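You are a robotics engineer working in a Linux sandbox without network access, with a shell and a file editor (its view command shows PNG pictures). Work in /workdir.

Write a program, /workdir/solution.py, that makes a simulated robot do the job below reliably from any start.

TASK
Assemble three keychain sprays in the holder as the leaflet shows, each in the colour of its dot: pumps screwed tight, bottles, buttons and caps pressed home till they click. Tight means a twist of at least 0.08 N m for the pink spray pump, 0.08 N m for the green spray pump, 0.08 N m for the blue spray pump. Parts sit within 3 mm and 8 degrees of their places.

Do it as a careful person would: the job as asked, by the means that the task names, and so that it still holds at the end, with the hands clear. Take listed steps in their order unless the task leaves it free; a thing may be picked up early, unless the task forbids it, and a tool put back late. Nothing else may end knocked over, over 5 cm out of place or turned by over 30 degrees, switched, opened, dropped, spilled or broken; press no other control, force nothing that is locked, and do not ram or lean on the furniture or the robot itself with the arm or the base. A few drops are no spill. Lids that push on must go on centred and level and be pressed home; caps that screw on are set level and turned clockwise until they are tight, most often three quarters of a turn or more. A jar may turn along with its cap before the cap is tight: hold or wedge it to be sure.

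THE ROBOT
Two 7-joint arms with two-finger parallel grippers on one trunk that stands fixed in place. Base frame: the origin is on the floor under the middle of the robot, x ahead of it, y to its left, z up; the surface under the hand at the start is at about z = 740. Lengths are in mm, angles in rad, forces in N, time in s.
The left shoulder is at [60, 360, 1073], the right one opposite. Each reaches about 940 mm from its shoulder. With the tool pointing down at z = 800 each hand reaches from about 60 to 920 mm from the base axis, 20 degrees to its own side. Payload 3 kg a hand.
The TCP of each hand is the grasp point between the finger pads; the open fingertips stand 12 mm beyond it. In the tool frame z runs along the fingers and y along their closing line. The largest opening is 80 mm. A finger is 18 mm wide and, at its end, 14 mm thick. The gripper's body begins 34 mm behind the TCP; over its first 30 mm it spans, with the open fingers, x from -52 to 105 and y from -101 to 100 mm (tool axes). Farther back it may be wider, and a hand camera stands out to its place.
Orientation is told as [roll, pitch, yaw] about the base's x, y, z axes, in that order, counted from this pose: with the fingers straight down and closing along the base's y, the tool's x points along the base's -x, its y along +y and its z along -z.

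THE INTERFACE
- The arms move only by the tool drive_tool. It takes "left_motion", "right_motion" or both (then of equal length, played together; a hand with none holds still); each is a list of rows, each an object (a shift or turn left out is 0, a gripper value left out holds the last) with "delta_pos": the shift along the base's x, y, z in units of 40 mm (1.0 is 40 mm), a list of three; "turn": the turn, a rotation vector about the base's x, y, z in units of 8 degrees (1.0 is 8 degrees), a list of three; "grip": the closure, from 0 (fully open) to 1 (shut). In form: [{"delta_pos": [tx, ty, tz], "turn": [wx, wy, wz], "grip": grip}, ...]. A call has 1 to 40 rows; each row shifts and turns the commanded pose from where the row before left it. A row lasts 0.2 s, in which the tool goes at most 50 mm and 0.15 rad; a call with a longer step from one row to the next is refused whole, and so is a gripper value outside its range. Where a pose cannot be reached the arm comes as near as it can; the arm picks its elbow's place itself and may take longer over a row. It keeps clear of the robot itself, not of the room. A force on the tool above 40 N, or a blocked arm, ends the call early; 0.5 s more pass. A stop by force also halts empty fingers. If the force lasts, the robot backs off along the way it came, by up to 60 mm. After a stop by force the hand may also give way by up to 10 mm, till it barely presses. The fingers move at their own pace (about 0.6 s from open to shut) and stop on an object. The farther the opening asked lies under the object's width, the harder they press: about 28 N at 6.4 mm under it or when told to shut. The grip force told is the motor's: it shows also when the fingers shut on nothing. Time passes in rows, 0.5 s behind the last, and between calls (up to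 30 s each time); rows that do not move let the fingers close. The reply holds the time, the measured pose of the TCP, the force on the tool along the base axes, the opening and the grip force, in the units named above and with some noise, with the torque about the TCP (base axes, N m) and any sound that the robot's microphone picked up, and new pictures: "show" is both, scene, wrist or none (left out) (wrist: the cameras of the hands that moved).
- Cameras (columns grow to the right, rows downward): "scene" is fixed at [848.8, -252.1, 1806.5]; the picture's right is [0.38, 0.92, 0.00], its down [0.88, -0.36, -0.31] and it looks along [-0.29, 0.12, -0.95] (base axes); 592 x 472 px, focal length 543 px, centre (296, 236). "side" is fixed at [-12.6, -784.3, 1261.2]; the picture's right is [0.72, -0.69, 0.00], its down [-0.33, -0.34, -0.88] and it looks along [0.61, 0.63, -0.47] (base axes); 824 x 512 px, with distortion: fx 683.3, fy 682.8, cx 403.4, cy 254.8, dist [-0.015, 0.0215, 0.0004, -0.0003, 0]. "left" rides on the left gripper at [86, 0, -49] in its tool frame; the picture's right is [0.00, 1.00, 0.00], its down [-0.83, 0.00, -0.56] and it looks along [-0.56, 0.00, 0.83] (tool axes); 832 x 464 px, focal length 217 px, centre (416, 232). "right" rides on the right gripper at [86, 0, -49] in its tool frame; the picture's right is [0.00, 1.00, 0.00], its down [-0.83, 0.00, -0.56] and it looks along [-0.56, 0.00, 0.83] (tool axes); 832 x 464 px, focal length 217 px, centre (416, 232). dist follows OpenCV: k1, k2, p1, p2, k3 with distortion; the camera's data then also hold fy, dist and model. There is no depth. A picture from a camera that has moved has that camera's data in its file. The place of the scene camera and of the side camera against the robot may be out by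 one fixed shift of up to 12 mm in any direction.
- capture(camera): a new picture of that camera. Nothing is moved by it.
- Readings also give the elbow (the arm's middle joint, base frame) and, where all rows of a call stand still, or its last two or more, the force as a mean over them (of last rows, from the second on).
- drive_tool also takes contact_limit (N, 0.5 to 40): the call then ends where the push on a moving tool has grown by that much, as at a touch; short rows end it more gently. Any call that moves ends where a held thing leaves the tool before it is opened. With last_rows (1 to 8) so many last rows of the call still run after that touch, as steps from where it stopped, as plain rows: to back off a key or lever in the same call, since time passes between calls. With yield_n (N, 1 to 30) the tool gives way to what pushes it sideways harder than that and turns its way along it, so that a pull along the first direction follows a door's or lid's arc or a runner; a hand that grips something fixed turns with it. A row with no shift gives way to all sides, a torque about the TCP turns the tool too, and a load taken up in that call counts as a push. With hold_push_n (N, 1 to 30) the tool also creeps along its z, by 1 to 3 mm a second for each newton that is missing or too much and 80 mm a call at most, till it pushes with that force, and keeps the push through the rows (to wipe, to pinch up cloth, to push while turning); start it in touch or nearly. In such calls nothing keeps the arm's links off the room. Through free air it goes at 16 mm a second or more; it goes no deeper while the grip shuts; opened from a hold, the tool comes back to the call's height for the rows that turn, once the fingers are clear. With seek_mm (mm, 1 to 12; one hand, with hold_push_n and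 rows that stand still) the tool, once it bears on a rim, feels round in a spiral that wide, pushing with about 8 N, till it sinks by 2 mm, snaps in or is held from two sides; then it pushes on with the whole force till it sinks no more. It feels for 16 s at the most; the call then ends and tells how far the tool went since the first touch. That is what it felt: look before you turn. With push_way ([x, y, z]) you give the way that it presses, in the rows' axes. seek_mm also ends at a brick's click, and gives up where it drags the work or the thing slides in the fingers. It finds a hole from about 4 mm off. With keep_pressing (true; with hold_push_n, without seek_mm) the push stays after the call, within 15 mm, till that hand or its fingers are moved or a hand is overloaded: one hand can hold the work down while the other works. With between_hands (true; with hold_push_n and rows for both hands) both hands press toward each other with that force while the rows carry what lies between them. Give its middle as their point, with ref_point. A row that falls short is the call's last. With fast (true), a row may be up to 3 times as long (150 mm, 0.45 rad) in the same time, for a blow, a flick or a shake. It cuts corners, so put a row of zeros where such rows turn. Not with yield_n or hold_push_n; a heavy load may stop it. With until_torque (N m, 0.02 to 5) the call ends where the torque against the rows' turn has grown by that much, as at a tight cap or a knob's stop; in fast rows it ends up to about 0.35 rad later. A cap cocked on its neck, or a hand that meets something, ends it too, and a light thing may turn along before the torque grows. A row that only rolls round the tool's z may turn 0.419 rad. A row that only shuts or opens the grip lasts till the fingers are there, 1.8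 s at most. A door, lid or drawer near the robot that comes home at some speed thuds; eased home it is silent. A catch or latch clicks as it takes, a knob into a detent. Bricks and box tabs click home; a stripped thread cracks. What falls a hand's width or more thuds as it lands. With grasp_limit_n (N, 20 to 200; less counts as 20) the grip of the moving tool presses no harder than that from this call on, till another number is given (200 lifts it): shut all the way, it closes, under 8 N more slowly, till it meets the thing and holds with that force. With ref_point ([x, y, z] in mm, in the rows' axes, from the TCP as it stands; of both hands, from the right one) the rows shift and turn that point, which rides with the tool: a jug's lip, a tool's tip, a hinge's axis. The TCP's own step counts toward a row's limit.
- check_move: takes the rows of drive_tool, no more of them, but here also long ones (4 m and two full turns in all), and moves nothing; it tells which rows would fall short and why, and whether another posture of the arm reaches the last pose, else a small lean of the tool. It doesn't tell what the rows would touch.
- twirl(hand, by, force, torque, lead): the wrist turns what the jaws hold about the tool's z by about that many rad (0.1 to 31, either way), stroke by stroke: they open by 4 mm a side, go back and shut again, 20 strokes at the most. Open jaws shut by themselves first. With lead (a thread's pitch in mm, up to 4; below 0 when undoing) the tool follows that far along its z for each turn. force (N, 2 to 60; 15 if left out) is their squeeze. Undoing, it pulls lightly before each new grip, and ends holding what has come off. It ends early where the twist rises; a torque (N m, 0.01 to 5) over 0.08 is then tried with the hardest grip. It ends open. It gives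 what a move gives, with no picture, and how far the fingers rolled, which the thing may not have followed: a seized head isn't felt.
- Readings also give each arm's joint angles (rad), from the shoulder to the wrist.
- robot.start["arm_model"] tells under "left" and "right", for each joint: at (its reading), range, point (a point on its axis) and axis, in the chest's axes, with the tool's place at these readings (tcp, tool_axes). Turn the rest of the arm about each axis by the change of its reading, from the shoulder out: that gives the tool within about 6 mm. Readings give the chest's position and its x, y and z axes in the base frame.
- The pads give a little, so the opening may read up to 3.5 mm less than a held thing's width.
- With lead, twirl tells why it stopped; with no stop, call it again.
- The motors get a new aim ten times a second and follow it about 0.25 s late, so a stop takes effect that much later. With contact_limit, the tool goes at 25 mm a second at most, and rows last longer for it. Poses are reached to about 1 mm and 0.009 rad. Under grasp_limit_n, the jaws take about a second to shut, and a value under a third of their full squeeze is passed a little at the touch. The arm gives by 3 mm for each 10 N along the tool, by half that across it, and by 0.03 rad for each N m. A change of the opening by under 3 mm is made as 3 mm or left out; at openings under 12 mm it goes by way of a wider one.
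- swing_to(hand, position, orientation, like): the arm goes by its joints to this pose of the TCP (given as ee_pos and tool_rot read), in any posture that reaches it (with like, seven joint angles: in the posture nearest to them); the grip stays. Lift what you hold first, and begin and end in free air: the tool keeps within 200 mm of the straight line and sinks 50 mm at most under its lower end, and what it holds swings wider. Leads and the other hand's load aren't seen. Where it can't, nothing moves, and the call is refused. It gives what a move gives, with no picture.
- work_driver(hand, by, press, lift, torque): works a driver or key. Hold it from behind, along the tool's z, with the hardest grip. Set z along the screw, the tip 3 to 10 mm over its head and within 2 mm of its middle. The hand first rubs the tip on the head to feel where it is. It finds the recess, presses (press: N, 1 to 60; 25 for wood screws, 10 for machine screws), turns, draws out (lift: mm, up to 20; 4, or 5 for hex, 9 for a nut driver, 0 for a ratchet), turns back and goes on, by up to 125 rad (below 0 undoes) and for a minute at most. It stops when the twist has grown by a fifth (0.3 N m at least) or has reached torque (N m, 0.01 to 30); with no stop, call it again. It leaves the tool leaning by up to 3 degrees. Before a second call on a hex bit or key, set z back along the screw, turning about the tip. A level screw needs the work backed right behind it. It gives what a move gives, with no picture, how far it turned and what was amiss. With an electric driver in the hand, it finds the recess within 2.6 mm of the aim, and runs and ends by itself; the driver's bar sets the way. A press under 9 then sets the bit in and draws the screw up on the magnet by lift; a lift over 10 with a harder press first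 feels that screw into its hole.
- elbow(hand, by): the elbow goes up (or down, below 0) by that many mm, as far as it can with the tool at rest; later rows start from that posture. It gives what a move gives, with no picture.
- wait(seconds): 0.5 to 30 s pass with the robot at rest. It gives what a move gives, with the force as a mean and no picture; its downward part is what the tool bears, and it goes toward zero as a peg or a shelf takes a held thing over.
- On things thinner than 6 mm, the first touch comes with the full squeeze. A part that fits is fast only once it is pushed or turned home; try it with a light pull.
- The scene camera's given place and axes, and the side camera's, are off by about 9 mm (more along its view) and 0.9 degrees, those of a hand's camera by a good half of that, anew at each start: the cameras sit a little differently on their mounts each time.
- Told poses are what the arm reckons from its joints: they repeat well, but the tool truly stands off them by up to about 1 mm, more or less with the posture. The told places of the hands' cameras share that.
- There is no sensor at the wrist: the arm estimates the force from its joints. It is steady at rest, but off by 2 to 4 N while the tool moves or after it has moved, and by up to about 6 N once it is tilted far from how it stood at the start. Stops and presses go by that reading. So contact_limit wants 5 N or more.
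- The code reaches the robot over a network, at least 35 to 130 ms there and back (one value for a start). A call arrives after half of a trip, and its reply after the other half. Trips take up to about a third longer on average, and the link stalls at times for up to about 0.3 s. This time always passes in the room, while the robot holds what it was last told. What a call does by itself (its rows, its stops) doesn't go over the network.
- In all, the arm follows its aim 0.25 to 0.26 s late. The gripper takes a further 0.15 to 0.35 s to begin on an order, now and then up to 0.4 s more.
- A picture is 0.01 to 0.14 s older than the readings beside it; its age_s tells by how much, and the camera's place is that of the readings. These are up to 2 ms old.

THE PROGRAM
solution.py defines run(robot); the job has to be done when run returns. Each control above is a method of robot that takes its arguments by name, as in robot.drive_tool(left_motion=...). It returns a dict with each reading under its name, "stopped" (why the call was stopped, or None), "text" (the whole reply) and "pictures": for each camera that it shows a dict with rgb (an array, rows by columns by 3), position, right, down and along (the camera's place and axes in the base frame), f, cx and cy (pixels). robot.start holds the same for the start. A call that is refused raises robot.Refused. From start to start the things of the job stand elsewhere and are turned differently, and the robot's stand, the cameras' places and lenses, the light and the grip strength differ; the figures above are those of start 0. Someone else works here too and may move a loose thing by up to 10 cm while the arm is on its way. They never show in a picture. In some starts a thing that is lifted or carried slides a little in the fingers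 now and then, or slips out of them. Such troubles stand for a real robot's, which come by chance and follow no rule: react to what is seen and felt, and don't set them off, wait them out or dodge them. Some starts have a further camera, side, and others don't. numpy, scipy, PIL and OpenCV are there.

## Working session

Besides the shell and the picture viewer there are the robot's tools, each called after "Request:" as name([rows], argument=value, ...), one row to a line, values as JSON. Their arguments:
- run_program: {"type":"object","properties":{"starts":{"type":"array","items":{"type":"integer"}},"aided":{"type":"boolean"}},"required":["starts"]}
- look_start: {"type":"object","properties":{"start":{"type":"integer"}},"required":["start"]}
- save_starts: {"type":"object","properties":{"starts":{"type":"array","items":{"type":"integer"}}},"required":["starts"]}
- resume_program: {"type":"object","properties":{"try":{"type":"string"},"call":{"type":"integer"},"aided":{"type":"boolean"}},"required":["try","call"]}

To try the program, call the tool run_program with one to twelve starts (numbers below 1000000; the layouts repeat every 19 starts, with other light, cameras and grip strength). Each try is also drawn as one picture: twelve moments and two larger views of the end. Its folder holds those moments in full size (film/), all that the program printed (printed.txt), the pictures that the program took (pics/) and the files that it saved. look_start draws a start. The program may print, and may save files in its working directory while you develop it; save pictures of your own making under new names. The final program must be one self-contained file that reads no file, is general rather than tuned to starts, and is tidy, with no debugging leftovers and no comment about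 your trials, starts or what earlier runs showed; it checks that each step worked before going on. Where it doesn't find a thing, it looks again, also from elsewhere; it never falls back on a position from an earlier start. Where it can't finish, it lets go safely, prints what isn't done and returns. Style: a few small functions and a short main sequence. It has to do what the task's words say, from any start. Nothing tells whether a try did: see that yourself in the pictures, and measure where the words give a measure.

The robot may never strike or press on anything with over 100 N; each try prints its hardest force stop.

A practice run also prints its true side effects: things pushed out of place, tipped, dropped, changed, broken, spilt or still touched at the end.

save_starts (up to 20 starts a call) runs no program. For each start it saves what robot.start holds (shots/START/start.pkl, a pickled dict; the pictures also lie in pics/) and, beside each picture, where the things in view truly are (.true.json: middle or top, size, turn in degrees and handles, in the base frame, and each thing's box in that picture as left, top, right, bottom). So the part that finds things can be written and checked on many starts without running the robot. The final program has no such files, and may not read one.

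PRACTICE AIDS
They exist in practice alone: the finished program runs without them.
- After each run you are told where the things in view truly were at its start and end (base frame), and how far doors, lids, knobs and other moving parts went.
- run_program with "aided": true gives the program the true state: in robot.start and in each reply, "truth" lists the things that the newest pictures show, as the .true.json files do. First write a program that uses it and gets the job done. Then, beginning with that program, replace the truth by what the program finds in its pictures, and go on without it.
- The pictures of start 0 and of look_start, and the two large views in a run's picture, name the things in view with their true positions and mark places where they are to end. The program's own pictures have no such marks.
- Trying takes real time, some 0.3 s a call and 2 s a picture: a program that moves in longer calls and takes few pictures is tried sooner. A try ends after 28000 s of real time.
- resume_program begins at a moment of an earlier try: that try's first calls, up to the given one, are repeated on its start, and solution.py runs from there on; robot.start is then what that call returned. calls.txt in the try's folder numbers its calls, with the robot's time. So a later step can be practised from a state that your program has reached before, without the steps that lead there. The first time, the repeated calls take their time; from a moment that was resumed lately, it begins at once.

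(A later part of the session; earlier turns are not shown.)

```bash
cd /workdir; cat src/d_arm.py src/d_parts.py
```

```text
# ------------------------------------------------------------------ the arms

SWING = np.array([0.9] * 6 + [1.7])     # the most that each joint turns in one swing (rad)


class Trouble(Exception):
    """A step did not go as it should."""


class NoWay(Trouble):
    """An arm cannot get to a pose."""


class Joints:
    """An arm's kinematics, for many postures at once."""

    def __init__(self, start, name):
        model = start['arm_model'][name]
        chest = shift(*start['chest position'])
        chest[:3, :3] = np.transpose(start['chest axes'])
        self.zero, (self.low, self.high) = np.array(model['at']), np.transpose(model['range'])
        self.points = apply(chest, model['point'])
        self.axes = model['axis'] / norm(model['axis'], axis=1, keepdims=True) @ chest[:3, :3].T
        self.cross = np.cross(np.eye(3), self.axes[:, None])
        self.tool = shift(*model['tcp'])
        self.tool[:3, :3] = Rotation.from_matrix(np.transpose(model['tool_axes'])).as_matrix()
        self.tool = chest @ self.tool

    def forward(self, postures):
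        """The tool's poses, and the joints' points and axes."""
        a = (postures - self.zero)[:, :, None, None]
        turns = np.eye(3) + np.sin(a) * self.cross + (1 - np.cos(a)) * (self.cross @ self.cross)
        T, points, axes = np.tile(np.eye(4), (len(a), 1, 1)), [], []
        for j in range(7):
            points.append(T[:, :3, :3] @ self.points[j] + T[:, :3, 3])
            axes.append(T[:, :3, :3] @ self.axes[j])
            T[:, :3, :3] = T[:, :3, :3] @ turns[:, j]
            T[:, :3, 3] = points[-1] - T[:, :3, :3] @ self.points[j]
        return T @ self.tool, np.stack(points, 1), np.stack(axes, 1)

    def solve(self, goal, seeds):
        """The postures, found from the seeds, that put the tool at the goal."""
        q = np.clip(seeds, self.low, self.high)
        for _ in range(24):
            T, points, axes = self.forward(q)
            turn = Rotation.from_matrix(goal[:3, :3] @ T[:, :3, :3].transpose(0, 2, 1)).as_rotvec()
            error = np.c_[(goal[:3, 3] - T[:, :3, 3]) / 300, turn]
            done = norm(error, axis=1) < 2e-3
            if done.all():
                break
            J = np.concatenate([np.cross(axes, T[:, None, :3, 3] - points) / 300, axes], 2)
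            step = (J @ np.linalg.solve(J.transpose(0, 2, 1) @ J + 1e-3 * np.eye(6), error[..., None]))[..., 0]
            step *= np.minimum(1, 0.5 / (np.abs(step).max(1, keepdims=True) + 1e-9))
            q = np.clip(q + step, self.low + 0.15, self.high - 0.15)
        return q[done]

    def link_gap(self, postures, solids):
        """How far the elbow, the forearm and the wrist stay from the solids."""
        _, points, axes = self.forward(postures)
        elbow, wrist = points[:, 3], points[:, 5]
        balls = [(elbow, 125), ((elbow + wrist) / 2, 105), (wrist + 65 * axes[:, 5], 70),
                 (wrist - 65 * axes[:, 5], 70), (wrist, 80)]
        return np.min([distance(centre, solids) - radius for centre, radius in balls], axis=0)


class Arm:
    def __init__(self, bench, name):
        self.bench, self.robot, self.name = bench, bench.robot, name
        self.side = 1 if name == 'left' else -1
        self.rest = shift(400, self.side * 400, 1040) @ DOWN
        self.joints = Joints(self.robot.start, name)
        self.bias = np.eye(4)       # from this arm's reckoning to the bench as both arms know it
        self.mount = inv(self.tool) @ camera_pose(self.robot.start['pictures'][name])
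        self.fix = np.eye(4)        # where the camera truly sits, against its told pose
        self.white = None           # the camera's colour cast
        self.part = None            # the part in the hand,
        self.hold = None            # the tool's pose in that part's frame,
        self.held_width = 0         # and the opening with which it was taken

    def reading(self, name):
        return np.array(self.bench.readings[f'{self.name}_{name}'], float)

    @property
    def tool(self):
        T = shift(*self.reading('ee_pos'))
        T[:3, :3] = Rotation.from_euler('xyz', self.reading('tool_rot')).as_matrix()
        return self.bias @ T @ DOWN

    @property
    def width(self):
        return float(self.reading('grip_width'))

    def load(self):
        return moved(inv(self.hold), self.part.kind.solids) if self.part else []

    def body(self):
        return moved(self.tool, PALM + fingers(self.width) + self.load())

    def look(self):
        view = View(self.robot.capture(camera=self.name)['pictures'][self.name], self.white)
        view.camera, view.tool = self.bias @ view.told @ self.fix, self.bias @ view.told @ inv(self.mount)
        view.hand = moved(view.tool, PALM[:1] + fingers(self.width))
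        return view

    def call(self, control, **arguments):
        reply = getattr(self.robot, control)(**arguments)
        self.bench.readings.update(reply)
        heard = ' '.join(line for line in reply['text'].splitlines() if line.startswith('heard'))
        self.bench.clicks += heard.count('snap')
        self.bench.pops += heard.count('pop')
        if 'blocked' in (reply['stopped'] or ''):
            raise Trouble(f'the {self.name} arm was blocked')
        if self.part and self.width < max(self.held_width - 4, self.held_width / 3):
            part, self.part = self.part, None
            raise Trouble(f'the {part} slipped out of the hand')
        return reply

    def drive(self, rows, **options):
        return self.call('drive_tool', **{f'{self.name}_motion': rows}, **options)

    def line(self, goal, speed=120, **options):
        """Go straight to a pose of the tool, and tell whether something stopped it."""
        way, turn = goal[:3, 3] - self.tool[:3, 3], turn_between(self.tool, goal)
        count = int(min(40, max(norm(way) / (0.2 * speed), norm(turn) / 6) + 1))
        row = {'delta_pos': (way / count / 40).tolist(), 'turn': (turn / count / 8).tolist()}
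        return bool(self.drive([row] * count, **options)['stopped'])

    def creep(self, goal):
        """Go gently to a pose, and tell whether the hand got there without meeting anything."""
        self.line(goal, 25, contact_limit=7)
        return norm((self.tool - goal)[:3, 3]) < 3.5

    def grip(self, opening, squeeze=200):
        if abs(opening - self.width) > 2 or opening == 0:
            self.drive([{'grip': 1 - opening / 80}], grasp_limit_n=squeeze)

    def pinch(self, part, hold, least, most):
        """Shut the fingers on a part, and open them again unless their opening tells that they have it."""
        opening = self.width
        self.grip(0, part.kind.squeeze)
        if not max(least - 4, 0.6) < self.width < most + 2:
            self.grip(opening)
            raise Trouble(f'the fingers missed the {part}')
        self.part, self.hold, self.held_width = part, hold, self.width
        part.pose, part.fast = None, False

    def let_go(self, spare=12):
        self.part = None
        self.grip(min(self.width + spare, 80))

    def link_gap(self, postures):
        return self.joints.link_gap(postures, self.bench.furniture + moved(self.bench.other(self).rest, [RESTING_ARM]))

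    def posture(self, goal, near=None):
        """An easy posture for a pose of the tool, elbow up and clear of the room, and its cost; or None."""
        near = self.reading('joint angles') if near is None else near
        toward = np.radians(heading(goal[:3, 3] - self.joints.points[0])) * self.joints.axes[0, 2]
        seeds = [near] + [(toward - 0.6 * swivel, 0.3, swivel, 2.0, bend, 0.9, roll)
                          for swivel in (-0.7, 0, 0.7) for bend in (-1, 0, 1) for roll in (-2.6, -0.8, 1)]
        q = self.joints.solve(goal, np.array(seeds))
        q = q[np.abs(q[:, 2]) < 0.9]
        gap = self.link_gap(q) if len(q) else np.zeros(0)
        q, gap = q[gap > 5], gap[gap > 5]
        if len(q) == 0:
            return None, np.inf
        spare = np.minimum(q - self.joints.low, self.joints.high - q)
        cost = (0.3 * np.abs(q - near).max(1) + 0.5 * q[:, 2] ** 2 + 0.5 * (q[:, 0] - toward) ** 2
                + 0.15 * q[:, 4] ** 2 + np.exp(-gap / 20) + np.exp(2 - spare / 0.12).sum(1))
        return q[np.argmin(cost)], cost.min()

    def reaches(self, goal):
        return self.posture(goal)[1] < 5

    def bother(self, goal):
        """A rough cost of turning the hand to a pose; it cannot roll through where its camera points inward."""
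        now, then = [(self.side * heading(-T[:3, 0]) - 110) % 360 for T in (self.tool, goal)]
        return abs(then - now) / 400 + (abs(then - 200) / 200) ** 4

    def way_is_free(self, start, end):
        """Whether a swing between two postures keeps clear of things, the more so away from its ends."""
        steps = np.linspace(start, end, int(np.abs(end - start).max() / 0.02) + 3)
        tools, links, things = self.joints.forward(steps)[0], self.link_gap(steps), self.bench.obstacles(self)
        points = np.concatenate([PALM_SKIN[::3], skin(fingers(self.width) + self.load(), 8)])
        from_ends = norm(tools[:, None, :3, 3] - tools[[0, -1], :3, 3], axis=2).min(1)
        needs = gap_to(apply(tools[0], points), things, 6.3) - 0.3 + np.clip((from_ends - 40) / 6, 0, 12)
        return (links[1:].min() > min(0, links[0] - 1) and
                all(gap_to(apply(T, points), things, need + 1) > need for T, need in zip(tools[1:-1], needs[1:-1])))

    def routes(self, goal, end):
        """Lists of postures that lead to the goal: straight, then by way of higher poses, then by the place of rest."""
        yield [end]
        for height in (110, 160, 220, 280):
            over = [self.posture(shift(z=max(0, HOLDER_TOP + height - T[2, 3])) @ T, q)[0]
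                    for T, q in ((self.tool, None), (goal, end))]
            yield from ([over[0], end], [over[1], end], over + [end])
        aside = self.posture(self.rest)[0]
        yield from ([aside, end], [over[0], aside, over[1], end])

    def route_is_free(self, route):
        starts = [self.reading('joint angles')] + route
        return all(q is not None for q in route) and all(map(self.way_is_free, starts, route))

    def swing_by_joints(self, posture, tool):
        angles = Rotation.from_matrix((tool @ DOWN)[:3, :3]).as_euler('xyz')
        return self.call('swing_to', hand=self.name, position=tool[:3, 3].tolist(), orientation=angles.tolist(),
                         like=posture.tolist())['stopped']

    def follow(self, route, goal):
        """Go through the postures in short swings, which keep to the checked way; go back if one is stopped."""
        postures = [self.reading('joint angles')]
        for q in route:
            postures += list(np.linspace(postures[-1], q, int((np.abs(q - postures[-1]) / SWING).max()) + 2)[1:])
        tools = self.joints.forward(np.array(postures))[0]
        tools[[0, -1]] = inv(self.bias) @ [self.tool, goal]
        for last, step in pairwise(zip(postures, tools)):
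            if self.swing_by_joints(*step):
                self.swing_by_joints(*last)
                raise Trouble(f'the {self.name} arm was stopped on its way')

    def swing(self, goal):
        """Go to a pose through free air."""
        end = self.posture(goal)[0]
        for route in islice(filter(self.route_is_free, [] if end is None else self.routes(goal, end)), 2):
            with suppress(self.robot.Refused):
                return self.follow(route, goal)
        raise NoWay(f'the {self.name} arm has no free way')

    def park(self):
        """Go to the place of rest; from too near the other arm, first go straight aside."""
        if norm((self.tool - self.rest)[:3, 3]) > 10:
            try:
                self.swing(self.rest)
            except NoWay:
                way = shift(y=self.side * np.arange(20, 101, 20), z=np.arange(10, 51, 10)) @ self.tool
                if room(way, self.width, self.bench.obstacles(self)) > 10:
                    self.line(way[-1], 60)
                self.swing(self.rest)

# ------------------------------------------------------------------ finding the parts

CELL = 3.5


class Part:
    def __init__(self, kind, colour, where=None):
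        self.kind, self.colour, self.pose = kind, colour, where
        self.fast = False       # it has clicked, or has been screwed tight
        self.fitted = False
        self.chances = 2        # to move it out of a tight corner before its turn

    def __str__(self):
        return f'{self.colour} {self.kind.name}'

    def solids(self):
        return [] if self.pose is None else moved(self.pose, self.kind.solids)


def outline(view, shapes):
    """Points on the outline of the shapes in a view, their pixels and the outline's normals there."""
    hulls, found = [], []
    for points in shapes:
        pixels = view.project(points)
        order = cv2.convexHull(np.float32(pixels), returnPoints=False)[:, 0]
        ring = np.c_[points, pixels][np.r_[order, order[0]]]
        edges = np.diff(ring, axis=0)
        lengths = norm(edges[:, 3:], axis=1) + 1e-9
        normals = edges[:, [4, 3]] * (1, -1) / lengths[:, None]
        ends = np.cumsum(lengths)
        count = int(np.clip(ends[-1] / 2, 8, 90))
        along = (np.arange(count) + 0.5) * ends[-1] / count
        i = np.searchsorted(ends, along)
        points = ring[i + 1, :3] - edges[i, :3] * ((ends[i] - along) / lengths[i])[:, None]
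        hulls.append((normals, (normals * ring[1:, 3:]).sum(1)))
        found.append(np.c_[points, view.project(points), normals[i]])
    for i, j in permutations(range(len(shapes)), 2):
        beyond = found[i][:, 3:5] + found[i][:, 5:]
        found[i] = found[i][(beyond @ hulls[j][0].T - hulls[j][1]).max(1) > 0.5]
    return np.split(np.concatenate(found), (3, 5), axis=1)


def edge_misses(view, colour, pixels, normals, reach):
    """How far out the colour's edge lies from each outline point, if there is one, and if that can be told."""
    line = pixels[:, None] + np.linspace(-reach, reach, 13)[:, None] * normals[:, None]
    labels = view.labels_at(line)
    own = labels == COLOURS.index(colour)
    told = own[:, :3].any(1) | (labels[:, :7] < 0).all(1)
    edge = own[:, :4].any(1) & ~own[:, -2:].any(1)
    cover = own.mean(1)
    if reach < 3.5:
        tint = view.sample(line) @ TINTS[colour]
        inner, outer = tint[:, :5].max(1, keepdims=True), tint[:, -2:].mean(1, keepdims=True)
        share = np.clip(((tint - outer) / np.maximum(inner - outer, 1) - 0.15) / 0.7, 0, 1)
        share = np.maximum.accumulate(share[:, ::-1], axis=1)
        cover = np.where(edge, share.mean(1), cover)
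    return (cover - 0.5) * 2 * reach * 13 / 12, edge, told


def best_views(part, views, others):
    """The nearest views of the part, each with the solids that may hide it and those of its colour in line with it."""
    middle, size = part.pose[None, :3, 3], max(norm(shape, axis=1).max() for shape in part.kind.shapes) + 8
    solids, chosen = [s for _, s in others], []
    for view in sorted(views, key=lambda view: norm(view.eye - middle)):
        if view.inside(view.project(middle[0]), 5 - size / 2) and len(chosen) < 6:
            front = in_the_way(middle, view.eye, solids, size)[:, 0]
            line = in_the_way(2 * middle - view.eye, view.eye, solids, size)[:, 0]
            blockers = [s for s, hides in zip(solids, front) if hides]
            if view.sees(apply(part.pose, part.kind.shapes[0][::9]), blockers).mean() > 0.2:
                alike = [s for (colour, s), on in zip(others, line) if on and colour == part.colour]
                chosen.append((view, blockers, alike))
    return chosen


def outline_errors(part, view, blockers, alike, axes, reach):
    """For points on the part's outline: how they move with its pose, how far they miss the edge, and if they count."""
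    points, pixels, normals = outline(view, [apply(part.pose, shape) for shape in part.kind.shapes])
    unit = max(1, part.kind.blur * view.f / norm(view.eye - part.pose[:3, 3]))
    miss, edge, told = edge_misses(view, part.colour, pixels, normals * unit, reach)
    told &= view.sees(points, blockers) & ~in_the_way(2 * points - view.eye, view.eye, alike).any(0)
    q = apply(inv(view.camera), points)
    slope = np.c_[normals, -(normals * q[:, :2]).sum(1) / q[:, 2]] * view.f / unit / q[:, 2:] @ view.camera[:3, :3].T
    twist = np.radians(np.cross(points - part.pose[:3, 3], slope))
    if part.kind in (PUMP, BUTTON, CAP):
        twist -= np.outer(twist @ part.pose[:3, 2], part.pose[:3, 2])
    return np.c_[slope @ axes, twist @ axes, np.ones(len(q))][told], miss[told], edge[told] | (reach > 3.5)


def fit(part, views, others=(), slack=(20, 20, 20, 30, 30, 30), axes=np.eye(3), reaches=(7, 5, 3, 3)):
    """Move the part so that its outline lies on its colour's edges, and tell what share of it then does.

    slack is how far it may shift along and turn about the axes; others are (colour, solid) round it.
    """
    start, stiff, views = part.pose, 1 / np.r_[slack, 0.3], best_views(part, views, others)
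    for reach in reaches:
        errors = [(np.zeros((0, 7)), [], [])] + [outline_errors(part, *view, axes, reach) for view in views]
        slopes, misses, good = map(np.concatenate, zip(*errors))
        gone, step = np.r_[(part.pose - start)[:3, 3] @ axes, turn_between(start, part.pose) @ axes, 0], np.zeros(7)
        for _ in range(4):
            weights = 0.5 * good / (1 + ((misses - slopes @ step) / (0.7 if reach < 3.5 else reach / 2)) ** 2)
            step = np.linalg.solve(slopes.T * weights @ slopes + np.diag(stiff ** 2),
                                   slopes.T @ (weights * misses) - stiff ** 2 * gone)
        part.pose = pose(part.pose[:3, 3] + axes @ step[:3], axes @ step[3:6]) @ shift(*-part.pose[:3, 3]) @ part.pose
    return (good * np.exp(-(misses - slopes @ step) ** 2 / 2)).sum() / (len(good) + 25)


def tube_scores(views, middle, axes):
    """For each axis of a pump, how clearly a thin line shows where its tube would then be (0 to 1)."""
    points = middle - np.linspace(18, 66, 9)[:, None] * axes[:, None]
    total, count = np.zeros((2, len(axes)))
    for view, blockers, _ in views:
        across = np.cross(axes, middle - view.eye)
        across *= max(1, norm(middle - view.eye) / view.f) / norm(across, axis=1, keepdims=True)
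        strip = points[:, :, None] + np.arange(-5, 6)[:, None] * across[:, None, None]
        grey = np.log(view.sample(view.project(strip)).mean(-1) + 8)
        left, right = grey[..., 3:-3] - grey[..., :-6], grey[..., 3:-3] - grey[..., 6:]
        ridge = np.maximum(np.minimum(left, right), -0.6 * np.maximum(left, right)).max(-1)
        seen = view.sees(points.reshape(-1, 3), blockers).reshape(ridge.shape)
        total += (np.clip(ridge / 0.12, 0, 1) * seen).sum(1)
        count += seen.sum(1)
    return total / (count + 5)


def variants(part, views, others):
    """The poses about the part's middle that its main piece cannot tell apart, each with what else speaks for it."""
    T, middle = part.pose, part.pose[:3, 3]
    if part.kind is PUMP and T[2, 2] < 0.9:
        poses = np.array([pose(middle, (0, 0, yaw)) @ spin(y=tilt)
                          for yaw in range(0, 360, 4) for tilt in (90, 80, 100)])
        scores = tube_scores(best_views(part, views, others), middle, poses[:, :3, 2]).reshape(-1, 3) * (1, 0.8, 0.8)
        best = scores.max(1)
        peaks = sorted(np.flatnonzero(best == ndimage.maximum_filter1d(best, 15, mode='wrap')), key=best.item)
        return [(poses[3 * i + scores[i].argmax()], 0.4 * min(best[i], 0.8) - 0.2) for i in peaks[-3:]]
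    if part.kind is COLLAR:
        poses = [T @ spin(z=yaw) for yaw in range(0, 360, 5)]
        tabs = np.array([apply(U, list(product((15, 17, 19), (-2, 0, 2), [0]))) for U in poses])
        cover = [(view.labels_at(view.project(tabs)) == COLOURS.index(part.colour)).mean(1) for view in views]
        return [(poses[np.argmax(np.sum(cover, axis=0))], 0)]
    return [(T, 0)] + [(T @ spin(x=180), 0)] * (part.kind is BOTTLE)


def match(part, guess, views, others):
    """How well the part, near a guessed pose, explains the views, and its pose then."""
    part, results = Part(part.kind, part.colour, guess), []
    if part.kind in (PUMP, COLLAR):
        fit(part, views, others, slack=(20, 20, 20, 1, 1, 1), reaches=(7, 4))
    for part.pose, bonus in variants(part, views, others):
        share = fit(part, views, others, slack=(20, 20, 20) + (2 if part.kind is PUMP else 10,) * 3)
        results.append((share + bonus, part.pose))
    return max(results, key=first)


def coloured_space(bench, views):
    """For each colour, the points over the table that show it in nearly all views that see them."""
    grid = np.mgrid[-231:225:CELL, -548:540:CELL, -25:34:CELL].reshape(3, -1).T
    points, votes, space = apply(bench.origin, grid), np.zeros((4, len(grid)), np.uint8), {}
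    gaudy = moved(bench.origin, LEAFLET + CLUTTER)
    for view in views:
        votes[view.labels_at(view.project(points)), np.arange(len(grid))] += 1
    for number, colour in enumerate(COLOURS):
        some = points[votes[number] >= min(3, len(views))]
        some = some[(distance(some, bench.furniture) > 1) & (distance(some, gaudy) > 7)]
        yes, no = np.zeros((2, len(some)))
        for view in views:
            labels, seen = view.labels_at(view.project(some)), view.sees(some, bench.screens)
            yes += seen & (labels == number)
            no += seen & (labels < 0)
        space[colour] = some[(yes >= 2) & (no <= 0.2 * yes)]
    return space


def halves(clump):
    along = (clump - clump.mean(0)) @ np.linalg.eigh(np.cov(clump.T))[1][:, -1]
    return [clump[along < 0], clump[along >= 0]] if np.ptp(along) > 40 and len(clump) < 900 else []


def clumps(points):
    """The connected groups of points, and the halves of those that may be two small parts that touch."""
    if len(points) == 0:
        return []
    cells = tuple(np.int_((points - points.min(0)) / (1.1 * CELL)).T)
    filled = np.zeros(np.max(cells, axis=1) + 1, bool)
    filled[cells] = True
    numbers = ndimage.label(filled)[0][cells]
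    found = [points[numbers == n] for n in np.flatnonzero(np.bincount(numbers) >= 8)]
    return found + [half for clump in found for half in halves(clump)]


def guesses(kind, clump):
    """The few resting poses in which the kind of part best fills a clump."""
    solids = kind.solids[:len(kind.shapes)]
    volume = sum(2 * s.half[2] * (4 * s.half[0] * s.half[1] - 0.86 * s.radius ** 2) for s in solids) / CELL ** 3
    if not 0.25 < len(clump) / volume < 8:
        return []
    thin = max(1, len(clump) // 300)
    points, ranked = clump[::thin], []
    for tilt in (90,) if kind is PUMP else (0, 90):
        tries = []
        for yaw in range(0, 180 if tilt else 90 if kind.square else 1, 15):
            T = pose(points.mean(0), (0, 0, yaw)) @ spin(y=tilt)
            for reach in (8, 4, 1):
                inside = distance(points, moved(T, solids)) < reach
                T[:3, 3] = points[inside].mean(0) if inside.any() else T[:3, 3]
            common = min(inside.sum() * thin, volume)
            tries.append((common / (len(clump) + volume - common), T))
        ranked.append(max(tries, key=first))
    best = max(ranked, key=first)[0]
    return [T for overlap, T in ranked if overlap > max(0.2, 0.7 * best)]


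def search(bench, views):
    """Give each part that has no pose the clump of its colour which it explains best."""
    for colour, space in coloured_space(bench, views).items():
        kin, tried = [part for part in bench.parts if part.colour == colour], {}
        while True:
            space = space[distance(space, [s for part in kin for s in part.solids()]) > 4]
            options = []
            for part, clump in product([part for part in kin if part.pose is None], clumps(space)):
                key = str(part), clump.tobytes()
                if key not in tried:
                    tried[key] = [match(part, T, views, bench.round(part)) for T in guesses(part.kind, clump)]
                options += [(share, T, part) for share, T in tried[key]]
            share, T, part = max(options, key=first, default=(0, None, None))
            if share < 0.33:
                break
            part.pose = T
```

```bash
cd /workdir; cat src/e_bench.py src/f_grasp.py; cat offl.py t57.py t_full.py dev_log.py mk.sh
```

```text
# ------------------------------------------------------------------ the bench

class Bench:
    """The robot's two arms and what is known about the things in front of them."""

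    def __init__(self, robot):
        self.robot, self.readings = robot, dict(robot.start)
        self.arms = [Arm(self, 'left'), Arm(self, 'right')]
        self.origin = None      # where the holder was found,
        self.holder = None      # and where it is now
        self.dots = {}
        self.floor = self.fixtures = self.furniture = self.screens = []
        self.surveys = self.clicks = self.pops = 0
        self.parts = [Part(kind, colour) for kind in KINDS for colour in COLOURS]

    def other(self, arm):
        return self.arms[arm is self.arms[0]]

    def nearest_arms(self, part):
        return sorted(self.arms, key=lambda arm: -arm.side * part.pose[1, 3])

    def things(self, but=None):
        """What stands on or round the table."""
        return self.fixtures + [s for part in self.parts if part is not but for s in part.solids()]

    def obstacles(self, arm):
        return self.floor + self.things() + self.other(arm).body()

    def seat(self, part):
        return self.holder @ shift(0, self.dots[part.colour][1], part.kind.seat) @ spin(z=180)

    def under(self, part):
        """The parts of its colour that are fitted, from the lowest up."""
        return [other for other in self.parts if other.fitted and other.colour == part.colour]

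    def round(self, part):
        """What may hide the part in a picture, each solid with its colour."""
        return ([(None, s) for s in self.screens] +
                [(p.colour, s) for p in self.parts if p is not part for s in p.solids()[:len(p.kind.shapes)]])

    def set_origin(self, origin):
        self.origin = self.holder = origin
        self.floor = moved(origin, [TABLE, MAT])
        self.set_holder(origin)
        for arm in self.arms:
            arm.rest[1, 3] = origin[1, 3] - 50 + arm.side * 470

    def set_holder(self, holder):
        for part in self.parts:
            part.pose = holder @ inv(self.holder) @ part.pose if part.fitted else part.pose
        self.holder = holder
        self.screens = moved(holder, [HOLDER]) + moved(self.origin, RACK + LEAFLET + CLUTTER)
        self.fixtures = self.screens + moved(self.origin, [WALL] + POSTS)
        self.furniture = self.floor + self.fixtures


def find_holder(bench):
    """Find the row of dots in the first pictures, or else in new ones from higher up."""
    def views():
        pictures = bench.robot.start['pictures']
        yield from (View(pictures[name]) for name in ('right', 'left', 'scene'))
        for (x, y), arm in product(((480, 180), (400, 260), (560, 160)), bench.arms):
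            arm.swing(shift(x, arm.side * y, 1020) @ DOWN)
            yield arm.look()

    row = next(filter(None, map(dot_row, views())), None)
    if row is None:
        raise Trouble('the holder was not found')
    bench.set_origin(row[0])
    bench.dots = {colour: (-DOT_TO_POCKET, DOT_PITCH * i, 0) for i, colour in enumerate(row[1], -1)}


def track_holder(bench, views):
    """Follow the holder, which slides on the mat when it is pushed, by those of its dots that show."""
    rows = [row[0] for row in map(dot_row, views) if row and norm((row[0] - bench.holder)[:2, 3]) > 12]
    if len(rows) > 2:
        bench.set_holder(shift(z=bench.holder[2, 3] - HOLDER_TOP) @ rows[0])
    solids = [s for part in bench.parts for s in part.solids()[:len(part.kind.shapes)]]
    solids += [s for arm in bench.arms for s in moved(arm.tool, arm.load())]
    slopes, misses = [], []
    for colour, (x, y, _) in bench.dots.items():
        dot = apply(bench.holder, (x, y, 0))
        pixels = [dot_pixel(view, colour, dot, 12, solids) for view in views]
        seen = [view.on_level(pixel, dot[2]) for view, pixel in zip(views, pixels) if pixel is not None]
        if seen:
            slopes += [(1, 0, -np.radians(y)), (0, 1, np.radians(x))]
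            misses += list((np.median(seen, axis=0) - dot) @ bench.holder[:3, :2])
    if misses:
        stiff = np.diag([1, 1, 2]) * (0.15 if np.abs(misses).max() > 1.7 else 1.7)
        x, y, yaw = np.linalg.lstsq(np.r_[stiff, slopes], np.r_[0, 0, 0, misses])[0]
        bench.set_holder(bench.holder @ pose((x, y, 0), (0, 0, yaw)))


def view_from(arm, tools):
    """A picture from the first of the poses that the arm can take."""
    arm.grip(80)
    for tool in islice((T for T in tools if room([T], 80, arm.bench.obstacles(arm)) > 10 and arm.reaches(T)), 3):
        with suppress(NoWay):
            arm.swing(tool)
            return arm.look()
    raise NoWay(f'the {arm.name} arm finds no place to look from')


def tour(bench, arm):
    """Pictures of the arm's half of the bench and of the holder, from all sides and each time a little elsewhere."""
    views, (dx, dy, height) = [], ((0, 0, 180), (25, 40, 200), (-20, -30, 195))[bench.surveys % 3]
    bench.other(arm).park()
    for x, y, yaw in ((-170, 270, 0), (-150, 0, 0), (-40, -120, 65), (160, 250, 180), (100, 430, -85), (-70, 190, -65)):
        eye = bench.origin @ shift(x + dx, arm.side * (y + dy), height)
        turns = spin(z=arm.side * (yaw + np.array([0, 25, -25, 50, -50])))
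        with suppress(NoWay):
            views.append(view_from(arm, eye @ turns @ shift(x=86) @ DOWN))
    return views


def measure_holder(bench, tours):
    """Calibrate both hand cameras on the holder's dots, and make the arms agree on where it stands."""
    found = [calibrate(views, bench.holder, bench.dots) for views in tours]
    if any(result is None for result in found):
        raise Trouble("the holder's dots were not seen well enough")
    (_, left), (_, right) = found
    bench.set_origin(pose((left + right)[:3, 3] / 2, turn_between(left, right) / 2) @ shift(*-left[:3, 3]) @ left)
    for arm, views, (fix, holder) in zip(bench.arms, tours, found):
        arm.fix, arm.bias = fix, shift(*(bench.holder - holder)[:3, 3])
        arm.white = np.median([view.white for view in views], axis=0)
        for view in views:
            view.camera = arm.bias @ view.camera


def survey(bench):
    """Look over the whole bench and find every part that is not fitted yet."""
    if bench.origin is None:
        find_holder(bench)
    tours = [tour(bench, arm) for arm in bench.arms]
    bench.surveys += 1
    if bench.arms[0].white is None:
        measure_holder(bench, tours)
    for part in bench.parts:
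        part.pose = part.pose if part.fitted else None
    views = tours[0] + tours[1]
    track_holder(bench, views)
    for colour in COLOURS:
        part = next((part for part in bench.parts if part.colour == colour and not part.fitted), None)
        if part and bench.surveys > 1:
            share, T = match(part, bench.seat(part), views, bench.round(part))
            part.pose = T if share > 0.5 and abs(T[2, 3] - bench.seat(part)[2, 3] - 3) < 5 else None
            part.fitted = part.fast and part.pose is not None
    search(bench, views)


# ------------------------------------------------------------------ choosing a grasp

# The use is to 'fit' the part, to 'pass' it to the other hand, or only to 'move' it to where it can be taken better.
# reach is the open tool's pose in the part's frame, and hold the same once the fingers have shut.
Grasp = namedtuple('Grasp', 'cost use reach hold opening')
APPROACH = 45


def from_top(tips, roll):
    return spin(z=roll) @ shift(z=tips + 12) @ DOWN


def rolls(kind):
    return range(0, 360, 90 if kind.square else 10)


@cache
def square_grasps(kind):
    """The grasps that hold a part squarely: from its top to fit it, and from its side or foot to pass it on."""
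    found = [(0.4 * higher + kind.faces_dot * min(abs(roll - 180) / 25, 2.5), 'fit',
              from_top(kind.tips + higher, roll), kind.width)
             for roll in rolls(kind) for higher in (0, 2 if kind is COLLAR else 4)]
    for roll, lean, (depth, cost) in product(rolls(kind), range(75, 181, 15), ((9, 0), (7, 0.2), (5, 0.6))):
        hold = spin(z=roll) @ spin(y=-lean) @ DOWN @ shift(z=depth - 12)
        top = apply(hold, [(-9, 0, 12), (9, 0, 12)])[:, 2].max()
        for lower in {PUMP: (0, 15), COLLAR: ()}.get(kind, [0]):
            found.append((2 + cost + abs(lean - 90) / 60 + lower / 15, 'pass', shift(z=kind.split - lower - top) @ hold,
                          TUBE if kind is PUMP else kind.width))
    return [Grasp(cost + tight, use, hold, hold, max(width + spare, 13))
            for cost, use, hold, width in found for spare, tight in ((14, 0), (8, 1))]


def handles(kind):
    """Where a part can be pinched at all: a cost, a frame whose y is the closing line, and whether it may roll."""
    half = kind.solids[0].half
    spots = [(abs(share), share * half[2]) for share in (-0.6, 0, 0.6)]
    spots += {PUMP: [(0.5, -28), (1, -40), (1.5, -52), (2, -64)], BOTTLE: [(1, 44)]}.get(kind, [])
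    found = [(cost, shift(z=z) @ spin(z=roll), not kind.square)
             for cost, z in spots for roll in rolls(kind)[::1 if kind.square else 3]]
    if kind not in (BOTTLE, COLLAR):
        points = [(7, 0, 3)] if kind is PUMP else [(0, 0, 0), (half[0] - 4, 0, 0)]
        found += [(1 + point[0] / half[0], spin(z=roll) @ shift(*point) @ spin(x=side), False)
                  for point in points for roll in range(0, 360, 30) for side in (90, -90)]
    return map(np.array, zip(*found))


def crowding(bench, part, tools, openings):
    """A cost, for each of many poses of the hand, of leaning and of coming near things; high where it would touch."""
    tips = ROUGH_FINGERS + np.sign(ROUGH_FINGERS) * (0, 0.5, 0) * np.reshape(openings, (-1, 1, 1))
    hand = np.concatenate([apply(tools, ROUGH_PALM), apply(tools, tips)], 1)
    gap, over = gap_to(hand, bench.things(part), 12), gap_to(hand, bench.floor, 2)
    faults = np.clip([3 - gap, 1.3 - over, 40 * (tools[:, 2, 2] + 0.6)], 0, None).sum(0)
    return 5 * (1 + tools[:, 2, 2]) + 5 * np.exp(-np.maximum(gap, 0) / 4) + 3 * faults


def square_options(bench, part):
    grasps = [grasp for grasp in square_grasps(part.kind) if part.pose[2, :3] @ grasp.reach[:3, 2] < -0.6]
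    if not grasps:
        return []
    costs, _, reaches, _, openings = map(np.array, zip(*grasps))
    costs += crowding(bench, part, part.pose @ reaches, openings)
    return [grasp._replace(cost=cost) for cost, grasp in zip(costs, grasps) if cost < 7]


def loose_options(bench, part):
    """Search for grasps of a part in a tight corner; the fingers may meet it askew and draw it in as they shut."""
    base, frames, rolling = handles(part.kind)
    own, random = skin(part.kind.solids, part.kind.width / 7), np.random.default_rng(bench.surveys)
    low, high = np.array([(-20, -1000, -6, 2.5, -40, -33), (20, 1000, 6, 9, 40, 33)])

    def build(i, x):
        roll, lean, aside, depth, skew, offset = x.T
        hold = frames[i] @ spin(z=roll * rolling[i]) @ spin(y=lean) @ DOWN @ shift(aside, 0, depth - 12)
        return hold @ spin(z=skew) @ shift(y=offset), hold

    def rate(i, x):
        reach, hold = build(i, x)
        between = apply(inv(reach), own)
        swept = (np.abs(between[..., 0]) < 11) & (between[..., 2] < 14)
        opening = np.maximum(2 * (np.abs(between[..., 1]) * swept).max(1) + 9, 13)
        sunk = -gap_to(apply(part.pose @ reach @ inv(hold), own[::7]), bench.floor + bench.things(part), 0)
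        cost = (base[i] + (x[:, 2] / 6) ** 2 + ((9 - x[:, 3]) / 5) ** 2 + np.abs(x[:, 4]) / 15 + np.abs(x[:, 5]) / 12
                + 3 * np.clip([sunk - 4, opening - 79], 0, None).sum(0))
        return cost + crowding(bench, part, part.pose @ reach, opening), opening

    i, x = random.integers(len(frames), size=20000), random.uniform(low, high, (20000, 6))
    x[:, 4:] *= random.random((len(x), 2)) < 0.6
    down = np.flatnonzero((part.pose @ build(i, x)[0])[:, 2, 2] < -0.65)[:2000]
    costs = rate(i[down], x[down])[0]
    keep = np.argsort(costs)[:200]
    i, x, costs = i[down][keep], x[down][keep], costs[keep]
    for scale in np.geomspace(1.5, 0.25, 50):
        step = random.normal(size=x.shape) * (7, 7, 3, 2, 10, 8) * scale * (random.random(x.shape) < 0.5)
        tried = np.clip(x + step, low, high)
        new = rate(i, tried)[0]
        x[new < costs], costs = tried[new < costs], np.minimum(new, costs)
    return [Grasp(cost, 'move', reach, hold, opening)
            for cost, reach, hold, opening in zip(costs, *build(i, x), rate(i, x)[1]) if cost < 14 and opening <= 80]


@cache
def hand_skin(opening):
    return np.concatenate([skin(fingers(opening), 4), PALM_SKIN])


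def room(tools, opening, solids, within=15):
    """The least gap between the solids and the hand in these poses."""
    return gap_to(apply(np.array(tools), hand_skin(round(opening))), solids, within).min()


def can_reach(arm, part, tool, opening, back=APPROACH):
    """Whether the hand can come along its fingers to a pose by the part."""
    way, solids = tool @ shift(z=-np.linspace(0, back, 6)), arm.bench.things(part)
    return (room(way[:1], opening, arm.bench.floor, 1) > 0.7 and room(way, opening, solids, 2) > 1.4 and
            room(way[-1:], opening, solids, 7) > 6.5 and arm.reaches(way[0]) and arm.reaches(way[-1]))


def way_out(arm, part, tool, grasp):
    """The poses by which a part is taken into the open: straight back, or sideways from under something."""
    solids, load = arm.bench.things(part), skin(moved(inv(grasp.hold), part.kind.solids), 4)
    width = min(grasp.opening, part.kind.width)
    for back, far, turn in product((14, 35, 85), (0, 35, 70), range(0, 360, 45)):
        start = tool @ shift(z=-back)
        aside = shift(*spin(z=turn)[:3, 0] * far) @ start
        way = np.array([start + (aside - start) * share for share in (0.25, 0.5, 0.75)] +
                       list(shift(z=np.arange(0, 76, 15)) @ aside))
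        if (far or not turn) and gap_to(apply(way, load), solids, 2).min() > 1.5 and room(way, width, solids, 2) > 1.5:
            if arm.reaches(aside) and arm.reaches(shift(z=50) @ aside):
                return [start] + [aside] * (far > 0) + [shift(z=50) @ aside]


def best_seat(arm, part, hold):
    """The part's pose on its seat, turned as suits the hand best; or None."""
    seats = arm.bench.seat(part) @ spin(z=np.arange(0, 1 if part.kind.faces_dot else 360, 90))
    opening = part.kind.width + 12
    costs = crowding(arm.bench, part, seats @ hold, opening) + [arm.bother(seat @ hold) for seat in seats]
    return next((seat for seat in seats[np.argsort(costs)] if can_reach(arm, part, seat @ hold, opening, 70)), None)


def meeting(giver, part, hold):
    """Where the hands pass a part over the mat, both leaning alike: the giver's pose and the taker's hold; or None."""
    bench, kind = giver.bench, part.kind
    taker, solids = bench.other(giver), bench.floor + bench.things(part)
    lean = spin(x=taker.side * min(angle(hold[:3, 2], (0, 0, -1)) / 2, 86)) @ spin(z=taker.side * 90) @ DOWN
    roll = min(rolls(kind), key=lambda roll: (lean @ inv(hold) @ from_top(0, roll))[0, 0])
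    giving = moved(hold, PALM + fingers(TUBE if kind is PUMP else kind.width))
    takes = from_top(np.arange(max(kind.tips, kind.split + 1.5), kind.solids[0].half[2] - 3, 0.5)[:24], roll)
    take = next((take for take in takes if room([take], kind.width + 10, giving, 2) > 1.3), None)
    if take is None:
        return None
    for z, x, y in product((100, 130, 160, 200), (-80, -120, -30), (0, -80, 80)):
        give = shift(bench.origin[0, 3] + x, y, HOLDER_TOP + z) @ lean
        where = give @ inv(hold)
        poses = where @ take, give, where @ take @ shift(z=-APPROACH), give @ shift(z=-APPROACH)
        if room(poses, kind.width + 10, solids) > 12 and gap_to(skin(moved(where, kind.solids), 6), solids) > 15:
            if taker.reaches(poses[0]) and giver.reaches(give) and taker.reaches(poses[2]):
                return give, take


def workable(arm, part, grasp):
    """Whether the arm can take the part so, bring it out, and do with it what the grasp is for."""
    tool = part.pose @ grasp.reach
    if (room([grasp.reach], grasp.opening, part.kind.solids, 1) < 0.5 or not can_reach(arm, part, tool, grasp.opening)
            or not way_out(arm, part, tool, grasp)):
        return False
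    if grasp.use == 'pass':
        place = meeting(arm, part, grasp.hold)
        return place is not None and best_seat(arm.bench.other(arm), part, place[1]) is not None
    return grasp.use == 'move' or best_seat(arm, part, grasp.hold) is not None


def plans(bench, part, grasps):
    """The arms and grasps, out of some, that would do for the part as it lies; best first."""
    options = [(grasp.cost + handicap + arm.bother(part.pose @ grasp.reach), arm, grasp)
               for arm, handicap in zip(bench.nearest_arms(part), (0, 1.5)) for grasp in grasps
               if norm(part.pose[:3, 3] - arm.joints.points[0]) < 940]
    return ((arm, grasp) for _, arm, grasp in sorted(options, key=first)[:120] if workable(arm, part, grasp))
import pickle,glob,sys,time,numpy as np,cv2,json
from mont import mont
np.set_printoptions(precision=2,suppress=True,linewidth=200)
SRC=''.join(open(f).read() for f in sorted(glob.glob('/workdir/src/*.py')))
open('/tmp/core.py','w').write(SRC)
exec(compile(SRC,'/tmp/core.py','exec'))
def load(d):
    out=[]
    with open(d+'/calls.pkl','rb') as f:
        while True:
            try: n,kw,r=pickle.load(f)
            except Exception: break
            out.append((n,kw,r))
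    return out
def dec(p): return {**p,'rgb':cv2.imdecode(p['rgb'],1)} if p['rgb'].ndim<3 else p
class Fake:
    """kinematic stand-in"""
    class Refused(Exception): pass
    def __init__(s,start): s.start=start; s.st={**start,'text':''}; s.t=0; s.log=[]
    def swing_to(s,hand,position,orientation,like):
        dq=np.abs(np.array(like)-s.st[hand+'_joint angles']).max(); s.t+=dq/.65+.7
        s.log.append((hand,np.round(position),np.round(like,2),round(dq,2),s.st[('left' if hand=='right' else 'right')+'_joint angles']))
        s.st.update({hand+'_ee_pos':position,hand+'_tool_rot':orientation,hand+'_joint angles':like,'stopped':None}); return dict(s.st)
    def capture(s,camera): return {'pictures':s.start['pictures']}
def truth_of(C):
    T={}
    for n,kw,r in C:
        for t in r.get('truth',[]): T[t['name']]=t
    return T
def survey_of(d):
    """bench with holder, and uncalibrated views per arm"""
    C=load(d); st=dict(C[0][2]); st['pictures']={k:dec(p) for k,p in st['pictures'].items()}
    f=Fake(st); b=Bench(f); find_holder(b); V={'left':[],'right':[]}
    for n,kw,r in C:
        if n=='capture':
            f.capture=lambda camera,r=r:{'pictures':{camera:dec(r['pictures'][camera])}}
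            a=b.arms[kw['camera']=='right']; V[a.name].append(a.look())
            if len(V['right'])==6: break
    T=truth_of(C[:28]); H=np.array(T['blue key ring collar']['centre'])+[98,-275,5]
    return b,V,T,H
TN={'bumper':'bottle bumper','bottle':'mini bottle','collar':'key ring collar','pump':'spray pump','button':'spray button','cap':'dust cap'}
TC={'bumper':[0,0,0],'bottle':[0,0,9.5],'collar':[12.5,0,0],'pump':[0,0,-25],'button':[0,0,0],'cap':[0,0,0]}
def calibrated(d):
    b,V,T,H=survey_of(d)
    measure_holder(b,[V['left'],V['right']])
    return b,V['left']+V['right'],T,H
def report(p,T):
    if p.pose is None: return f'{p} MISSING'
    t=T.get(p.colour+' '+TN[p.kind.name]); c=apply(p.pose,TC[p.kind.name]); tilt=angle(p.pose[:3,2],(0,0,1))
    e=c-t['centre'] if t else c
    return f'{str(p):13s} sh {getattr(p,"share",0):.2f} riv {getattr(p,"rival",0):.2f} flip {getattr(p,"flip",0):.2f} err {e.round(1)} tilt {tilt:.0f}/{t["tilt"] if t else "?"}'
def draw(v,solids,im=None,k=1,col=(0,255,255)):
    if im is None: im=cv2.resize(v.rgb[...,::-1],None,fx=k,fy=k,interpolation=cv2.INTER_CUBIC)
    for s in solids:
        X=corners(s)
        if apply(inv(v.camera),X)[:,2].min()<5: continue
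        h=cv2.convexHull(np.float32((v.project(X)+.5)*k-.5)); cv2.polylines(im,[np.int32(np.clip(h,-9000,9000)*16)],True,col,1,cv2.LINE_AA,4)
    return im
def crop(v,X,r,k,solids=(),sol2=()):
    u,w=v.project(X); import copy
    c=copy.copy(v); c.centre=v.centre-[int(u)-r,int(w)-r]
    c.rgb=cv2.warpAffine(v.rgb,np.float32([[1,0,r-int(u)],[0,1,r-int(w)]]),(2*r,2*r))
    return draw(c,sol2,draw(c,solids,k=k),k,(0,0,255))
class Run:
    def __init__(s,d):
        s.d=d=d if d.startswith('runs') else 'runs/'+d; s.C=load(d); s.L={}
        with open(d+'/looks.pkl','rb') as f:
            while True:
                try: l=pickle.load(f)
                except Exception: break
                s.L[l['n']]=l
    def view(s,n):
        l=s.L[n]; v=View(dec(s.C[n][2]['pictures'][l['arm']]),l['white']); v.camera,v.tool=l['camera'],l['tool']
        v.hand=moved(v.tool,PALM[:1]+fingers(l['width'])); return v
    def bench(s,n):
        l=s.L[n]; st=dict(s.C[0][2]); st['pictures']={k:dec(p) for k,p in st['pictures'].items()}
        for c in s.C[:n]: st.update({k:v for k,v in c[2].items() if k!='pictures'})
        b=Bench(Fake(dict(s.C[0][2],pictures=st['pictures']))); b.readings.update(st); b.robot.st.update(st); b.set_origin(l.get('origin',l['holder'])); b.set_holder(l['holder']); b.dots=l['dots']; b.P={str(p):p for p in b.parts}
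        for p in b.parts: p.pose,p.fitted=l['poses'][str(p)]
        for a in b.arms:
            m=[x for x in s.L.values() if x['arm']==a.name and x['white'] is not None]
            if m: a.fix,a.bias,a.white=m[0]['fix'],m[0]['bias'],m[0]['white']
            a.part=b.P.get(l['holds'][a.name][0]); a.hold=l['holds'][a.name][1]
        return b
    def truth(s,n,name):
        c,k=name.split(); return s.L[n]['truth'].get(c+' '+TN[k])
    def find(s,tag,part=''): return [n for n,l in s.L.items() if tag in l['tags'] and part in l['part']]
def grid(ims,cols,path='/tmp/v.png'):
    h=max(i.shape[0] for i in ims); w=max(i.shape[1] for i in ims); G=np.zeros((h*-(-len(ims)//cols),w*cols,3),np.uint8)
    for k,i in enumerate(ims): G[k//cols*h:k//cols*h+i.shape[0],k%cols*w:k%cols*w+i.shape[1]]=i
    cv2.imwrite(path,G)
def outl(v,part,r,k,labels=False):
    X=part.pose[:3,3]; im=crop(v,X,r,k); u,w=np.int_(v.project(X)); o=np.array([u-r,w-r])
    if labels:
        lab=cv2.warpAffine(np.uint8(v.labels==COLOURS.index(part.colour)),np.float32([[1,0,-o[0]],[0,1,-o[1]]]),(2*r,2*r))
        cs,_=cv2.findContours(cv2.resize(lab,None,fx=k,fy=k,interpolation=cv2.INTER_NEAREST),cv2.RETR_LIST,cv2.CHAIN_APPROX_NONE); cv2.drawContours(im,cs,-1,(255,255,255),1)
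    _,px,_=outline(v,[apply(part.pose,sh) for sh in part.kind.shapes])
    for p in px: cv2.circle(im,tuple(np.int_((p-o+.5)*k-.5)),1,(0,255,255),-1)
    return im
from offl import *
R=Run(sys.argv[1]); ims=[]
for n in map(int,sys.argv[2:]):
    l=R.L[n]; nxt=min(k for k in R.L if k>n and R.L[k]['tags'][0]!='view_from'); v=R.view(n)
    a=[a for a in ('left','right') if l['holds'][a][0]!='None'][0]; name,hold,tool,w=l['holds'][a]
    h2=R.L[nxt]['holds'][a][1]; T=tool@inv(hold); T2=tool@inv(h2)
    k=max(2,int(norm(v.eye-T[:3,3])/45)); im=crop(v,apply(T,(0,0,-30)),280//k,k,moved(T2,PUMP.solids[:1]+PUMP.solids[-1:])); ims.append(im)
    print(n,name,R.truth(n,name),apply(T2,(0,0,-25)),apply(T2,(0,0,-71)),T2[:3,2])
grid(ims,2)
import sys as _sys
_run = run
_TN={'bumper':'bottle bumper','bottle':'mini bottle','collar':'key ring collar','pump':'spray pump','button':'spray button','cap':'dust cap'}
_TC={'bumper':[0,0,0],'bottle':[0,0,9.5],'collar':[12.5,0,0],'pump':[0,0,-25],'button':[0,0,0],'cap':[0,0,0]}
_G={'truth':{}}
def _ev(*a):
    print(f"{_G['r'].n:4d} {_G['r'].t:6.0f}", *a, file=_G['ev'], flush=True)
def _f(v,n=1): return '['+' '.join(f'{x:.{n}f}' for x in np.ravel(v))+']'
def _err(p,T):
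    t=_G['truth'].get(p.colour+' '+_TN[p.kind.name])
    if t is None or T is None: return ''
    s=f"err {_f(apply(T,_TC[p.kind.name])-t['centre'])} tilt {angle(T[:3,2],(0,0,1)):.0f}/{t.get('tilt')}"
    if p.kind.faces_dot: s+=f" yaw {np.degrees(np.arctan2(T[1,0],T[0,0])):.0f}/{t.get('yaw')}"
    return s
_put=Logged.put
def _put2(s,name,kw,r):
    for t in r.get('truth',[]): _G['truth'][t['name']]=t
    _put(s,name,kw,r)
    if name!='start' and 'text' in r:
        for l in r['text'].split('\n'):
            if 'heard' in l: _ev('      ',l)
        if r.get('stopped'): _ev('      stopped:',r['stopped'][:70])
Logged.put=_put2
_look=Arm.look
def _look2(arm):
    v=_look(arm); f=_sys._getframe(1); tags=[]; part=None
    while f and len(tags)<8:
        tags.append(f.f_code.co_name)
        if part is None and isinstance(f.f_locals.get('part'),Part): part=f.f_locals['part']
        f=f.f_back
    b=arm.bench
    _pickle.dump(dict(n=_G['r'].n,tags=tags,arm=arm.name,camera=v.camera,tool=v.tool,width=arm.width,white=arm.white,part=str(part),
        holds={a.name:(str(a.part),a.hold,a.tool,a.width) for a in b.arms},poses={str(p):(p.pose,p.fitted) for p in b.parts},holder=b.holder,origin=b.origin,dots=b.dots,
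        fix=arm.fix,bias=arm.bias,truth=dict(_G['truth'])),_G['lk']); _G['lk'].flush()
    return v
Arm.look=_look2
def _wrap(name,after):
    fn=globals()[name]
    def w(*a,**k):
        c=_time.process_time()
        r=fn(*a,**k)
        s=after(r,*a,**k)
        if s is not None: _ev(name,s,f'cpu {_time.process_time()-c:.1f}' if _time.process_time()-c>3 else '')
        return r
    w.__dict__=fn.__dict__
    globals()[name]=w
_wrap('survey',lambda r,b:'\n'+'\n'.join(f'         {p} {_f(p.pose[:3,3],0) if p.pose is not None else None} {_err(p,p.pose)}' for p in b.parts if not p.fitted))
_wrap('inspect',lambda r,arm,p:f'{p} {arm.name} {_err(p,p.pose)}')
_wrap('orient',lambda r,arm,p,v:f'{p} {r} views {len(v)} {_err(p,p.pose)}' if p.kind in (BUTTON,CAP,BUMPER) else None)
_wrap('take',lambda r,arm,p,g,v:f'{p} {arm.name} {g.use} cost {g.cost:.1f} w {arm.width:.1f}')
_mh=measure_hold
def measure_hold(arm,v):
    _G['h0']=arm.hold; return _mh(arm,v)
_wrap('measure_hold',lambda r,arm,v:f'{arm.part} {arm.name} slide {r:.1f} d(tool) {_f((inv(_G["h0"])@arm.hold)[:3,3])} {_f(turn_between(np.eye(4),inv(_G["h0"])@arm.hold))} {_err(arm.part,arm.tool@inv(arm.hold))}')
_wrap('hand_over',lambda r,g:f'{r.part} to {r.name} w {r.width:.1f}')
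_wrap('set_down',lambda r,arm:f'{arm.name}')
_wrap('lower',lambda r,arm,g,*a:f'{arm.part} over {r:.1f} F {_f(arm.reading("contact_force"))}')
_wrap('feel_in',lambda r,arm,g:f'{r} {_f((arm.tool-g)[:3,3])}')
_wrap('press',lambda r,arm,c,p:f'{r} F {_f(arm.reading("contact_force"))} z {arm.tool[2,3]:.1f}' if p else None)
_wrap('press_with_fingertips',lambda r,arm,p:f'{r}')
_wrap('screw_tight',lambda r,arm,p:f'{r} z {arm.tool[2,3]-p.pose[2,3]-8:.1f}')
_wrap('bearing',lambda r,arm,p:f'{p} {r:.1f} {_err(p,p.pose)}')
_wrap('fit_part',lambda r,arm:'DONE '+' '.join(f'{p} {_err(p,p.pose)}' for p in arm.bench.parts if p.fitted and not getattr(p,'_told',0) and not setattr(p,'_told',1)))
_init=Trouble.__init__
def _init2(s,*a):
    _init(s,*a); _ev('TROUBLE',*a)
Trouble.__init__=_init2
def run(robot):
    _G.update(r=Logged(robot),ev=open('events.txt','w'),lk=open('looks.pkl','wb'))
    try: _run(_G['r'])
    except Exception:
        _ev(_tb.format_exc()); print(_tb.format_exc()[-600:])
    print('calls',_G['r'].n,'t',_G['r'].t)
_wrap('clings',lambda r,arm,p:f'{p} {r}')

# ---------------------------------------------------------------- development harness
import pickle as _pickle, time as _time, traceback as _tb
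class Logged:
    def __init__(s, robot):
        s._r = robot; s.start = robot.start; s.Refused = robot.Refused; s.n = 0; s.t = 0
        s.f = open('calls.pkl', 'wb'); s.put('start', {}, robot.start)
    def put(s, name, kw, r):
        r = dict(r)
        if 'pictures' in r:
            r['pictures'] = {k: {**p, 'rgb': cv2.imencode('.png', np.asarray(p['rgb']), [cv2.IMWRITE_PNG_COMPRESSION, 1])[1]} for k, p in r['pictures'].items() if k != 'side'}
        _pickle.dump((name, kw, r), s.f); s.f.flush()
    def __getattr__(s, name):
        def call(**kw):
            s.n += 1
            if s.t > 2600: raise RuntimeError('dev time limit')
            try: r = getattr(s._r, name)(**kw)
            except s.Refused as e:
                s.put(name, kw, {'refused': str(e)}); raise
            s.put(name, kw, r); s.t = r.get('time_s', s.t)
            return r
        return call
#!/bin/sh
cat /workdir/src/*.py /workdir/dev_log.py "$@" > /workdir/solution.py
```

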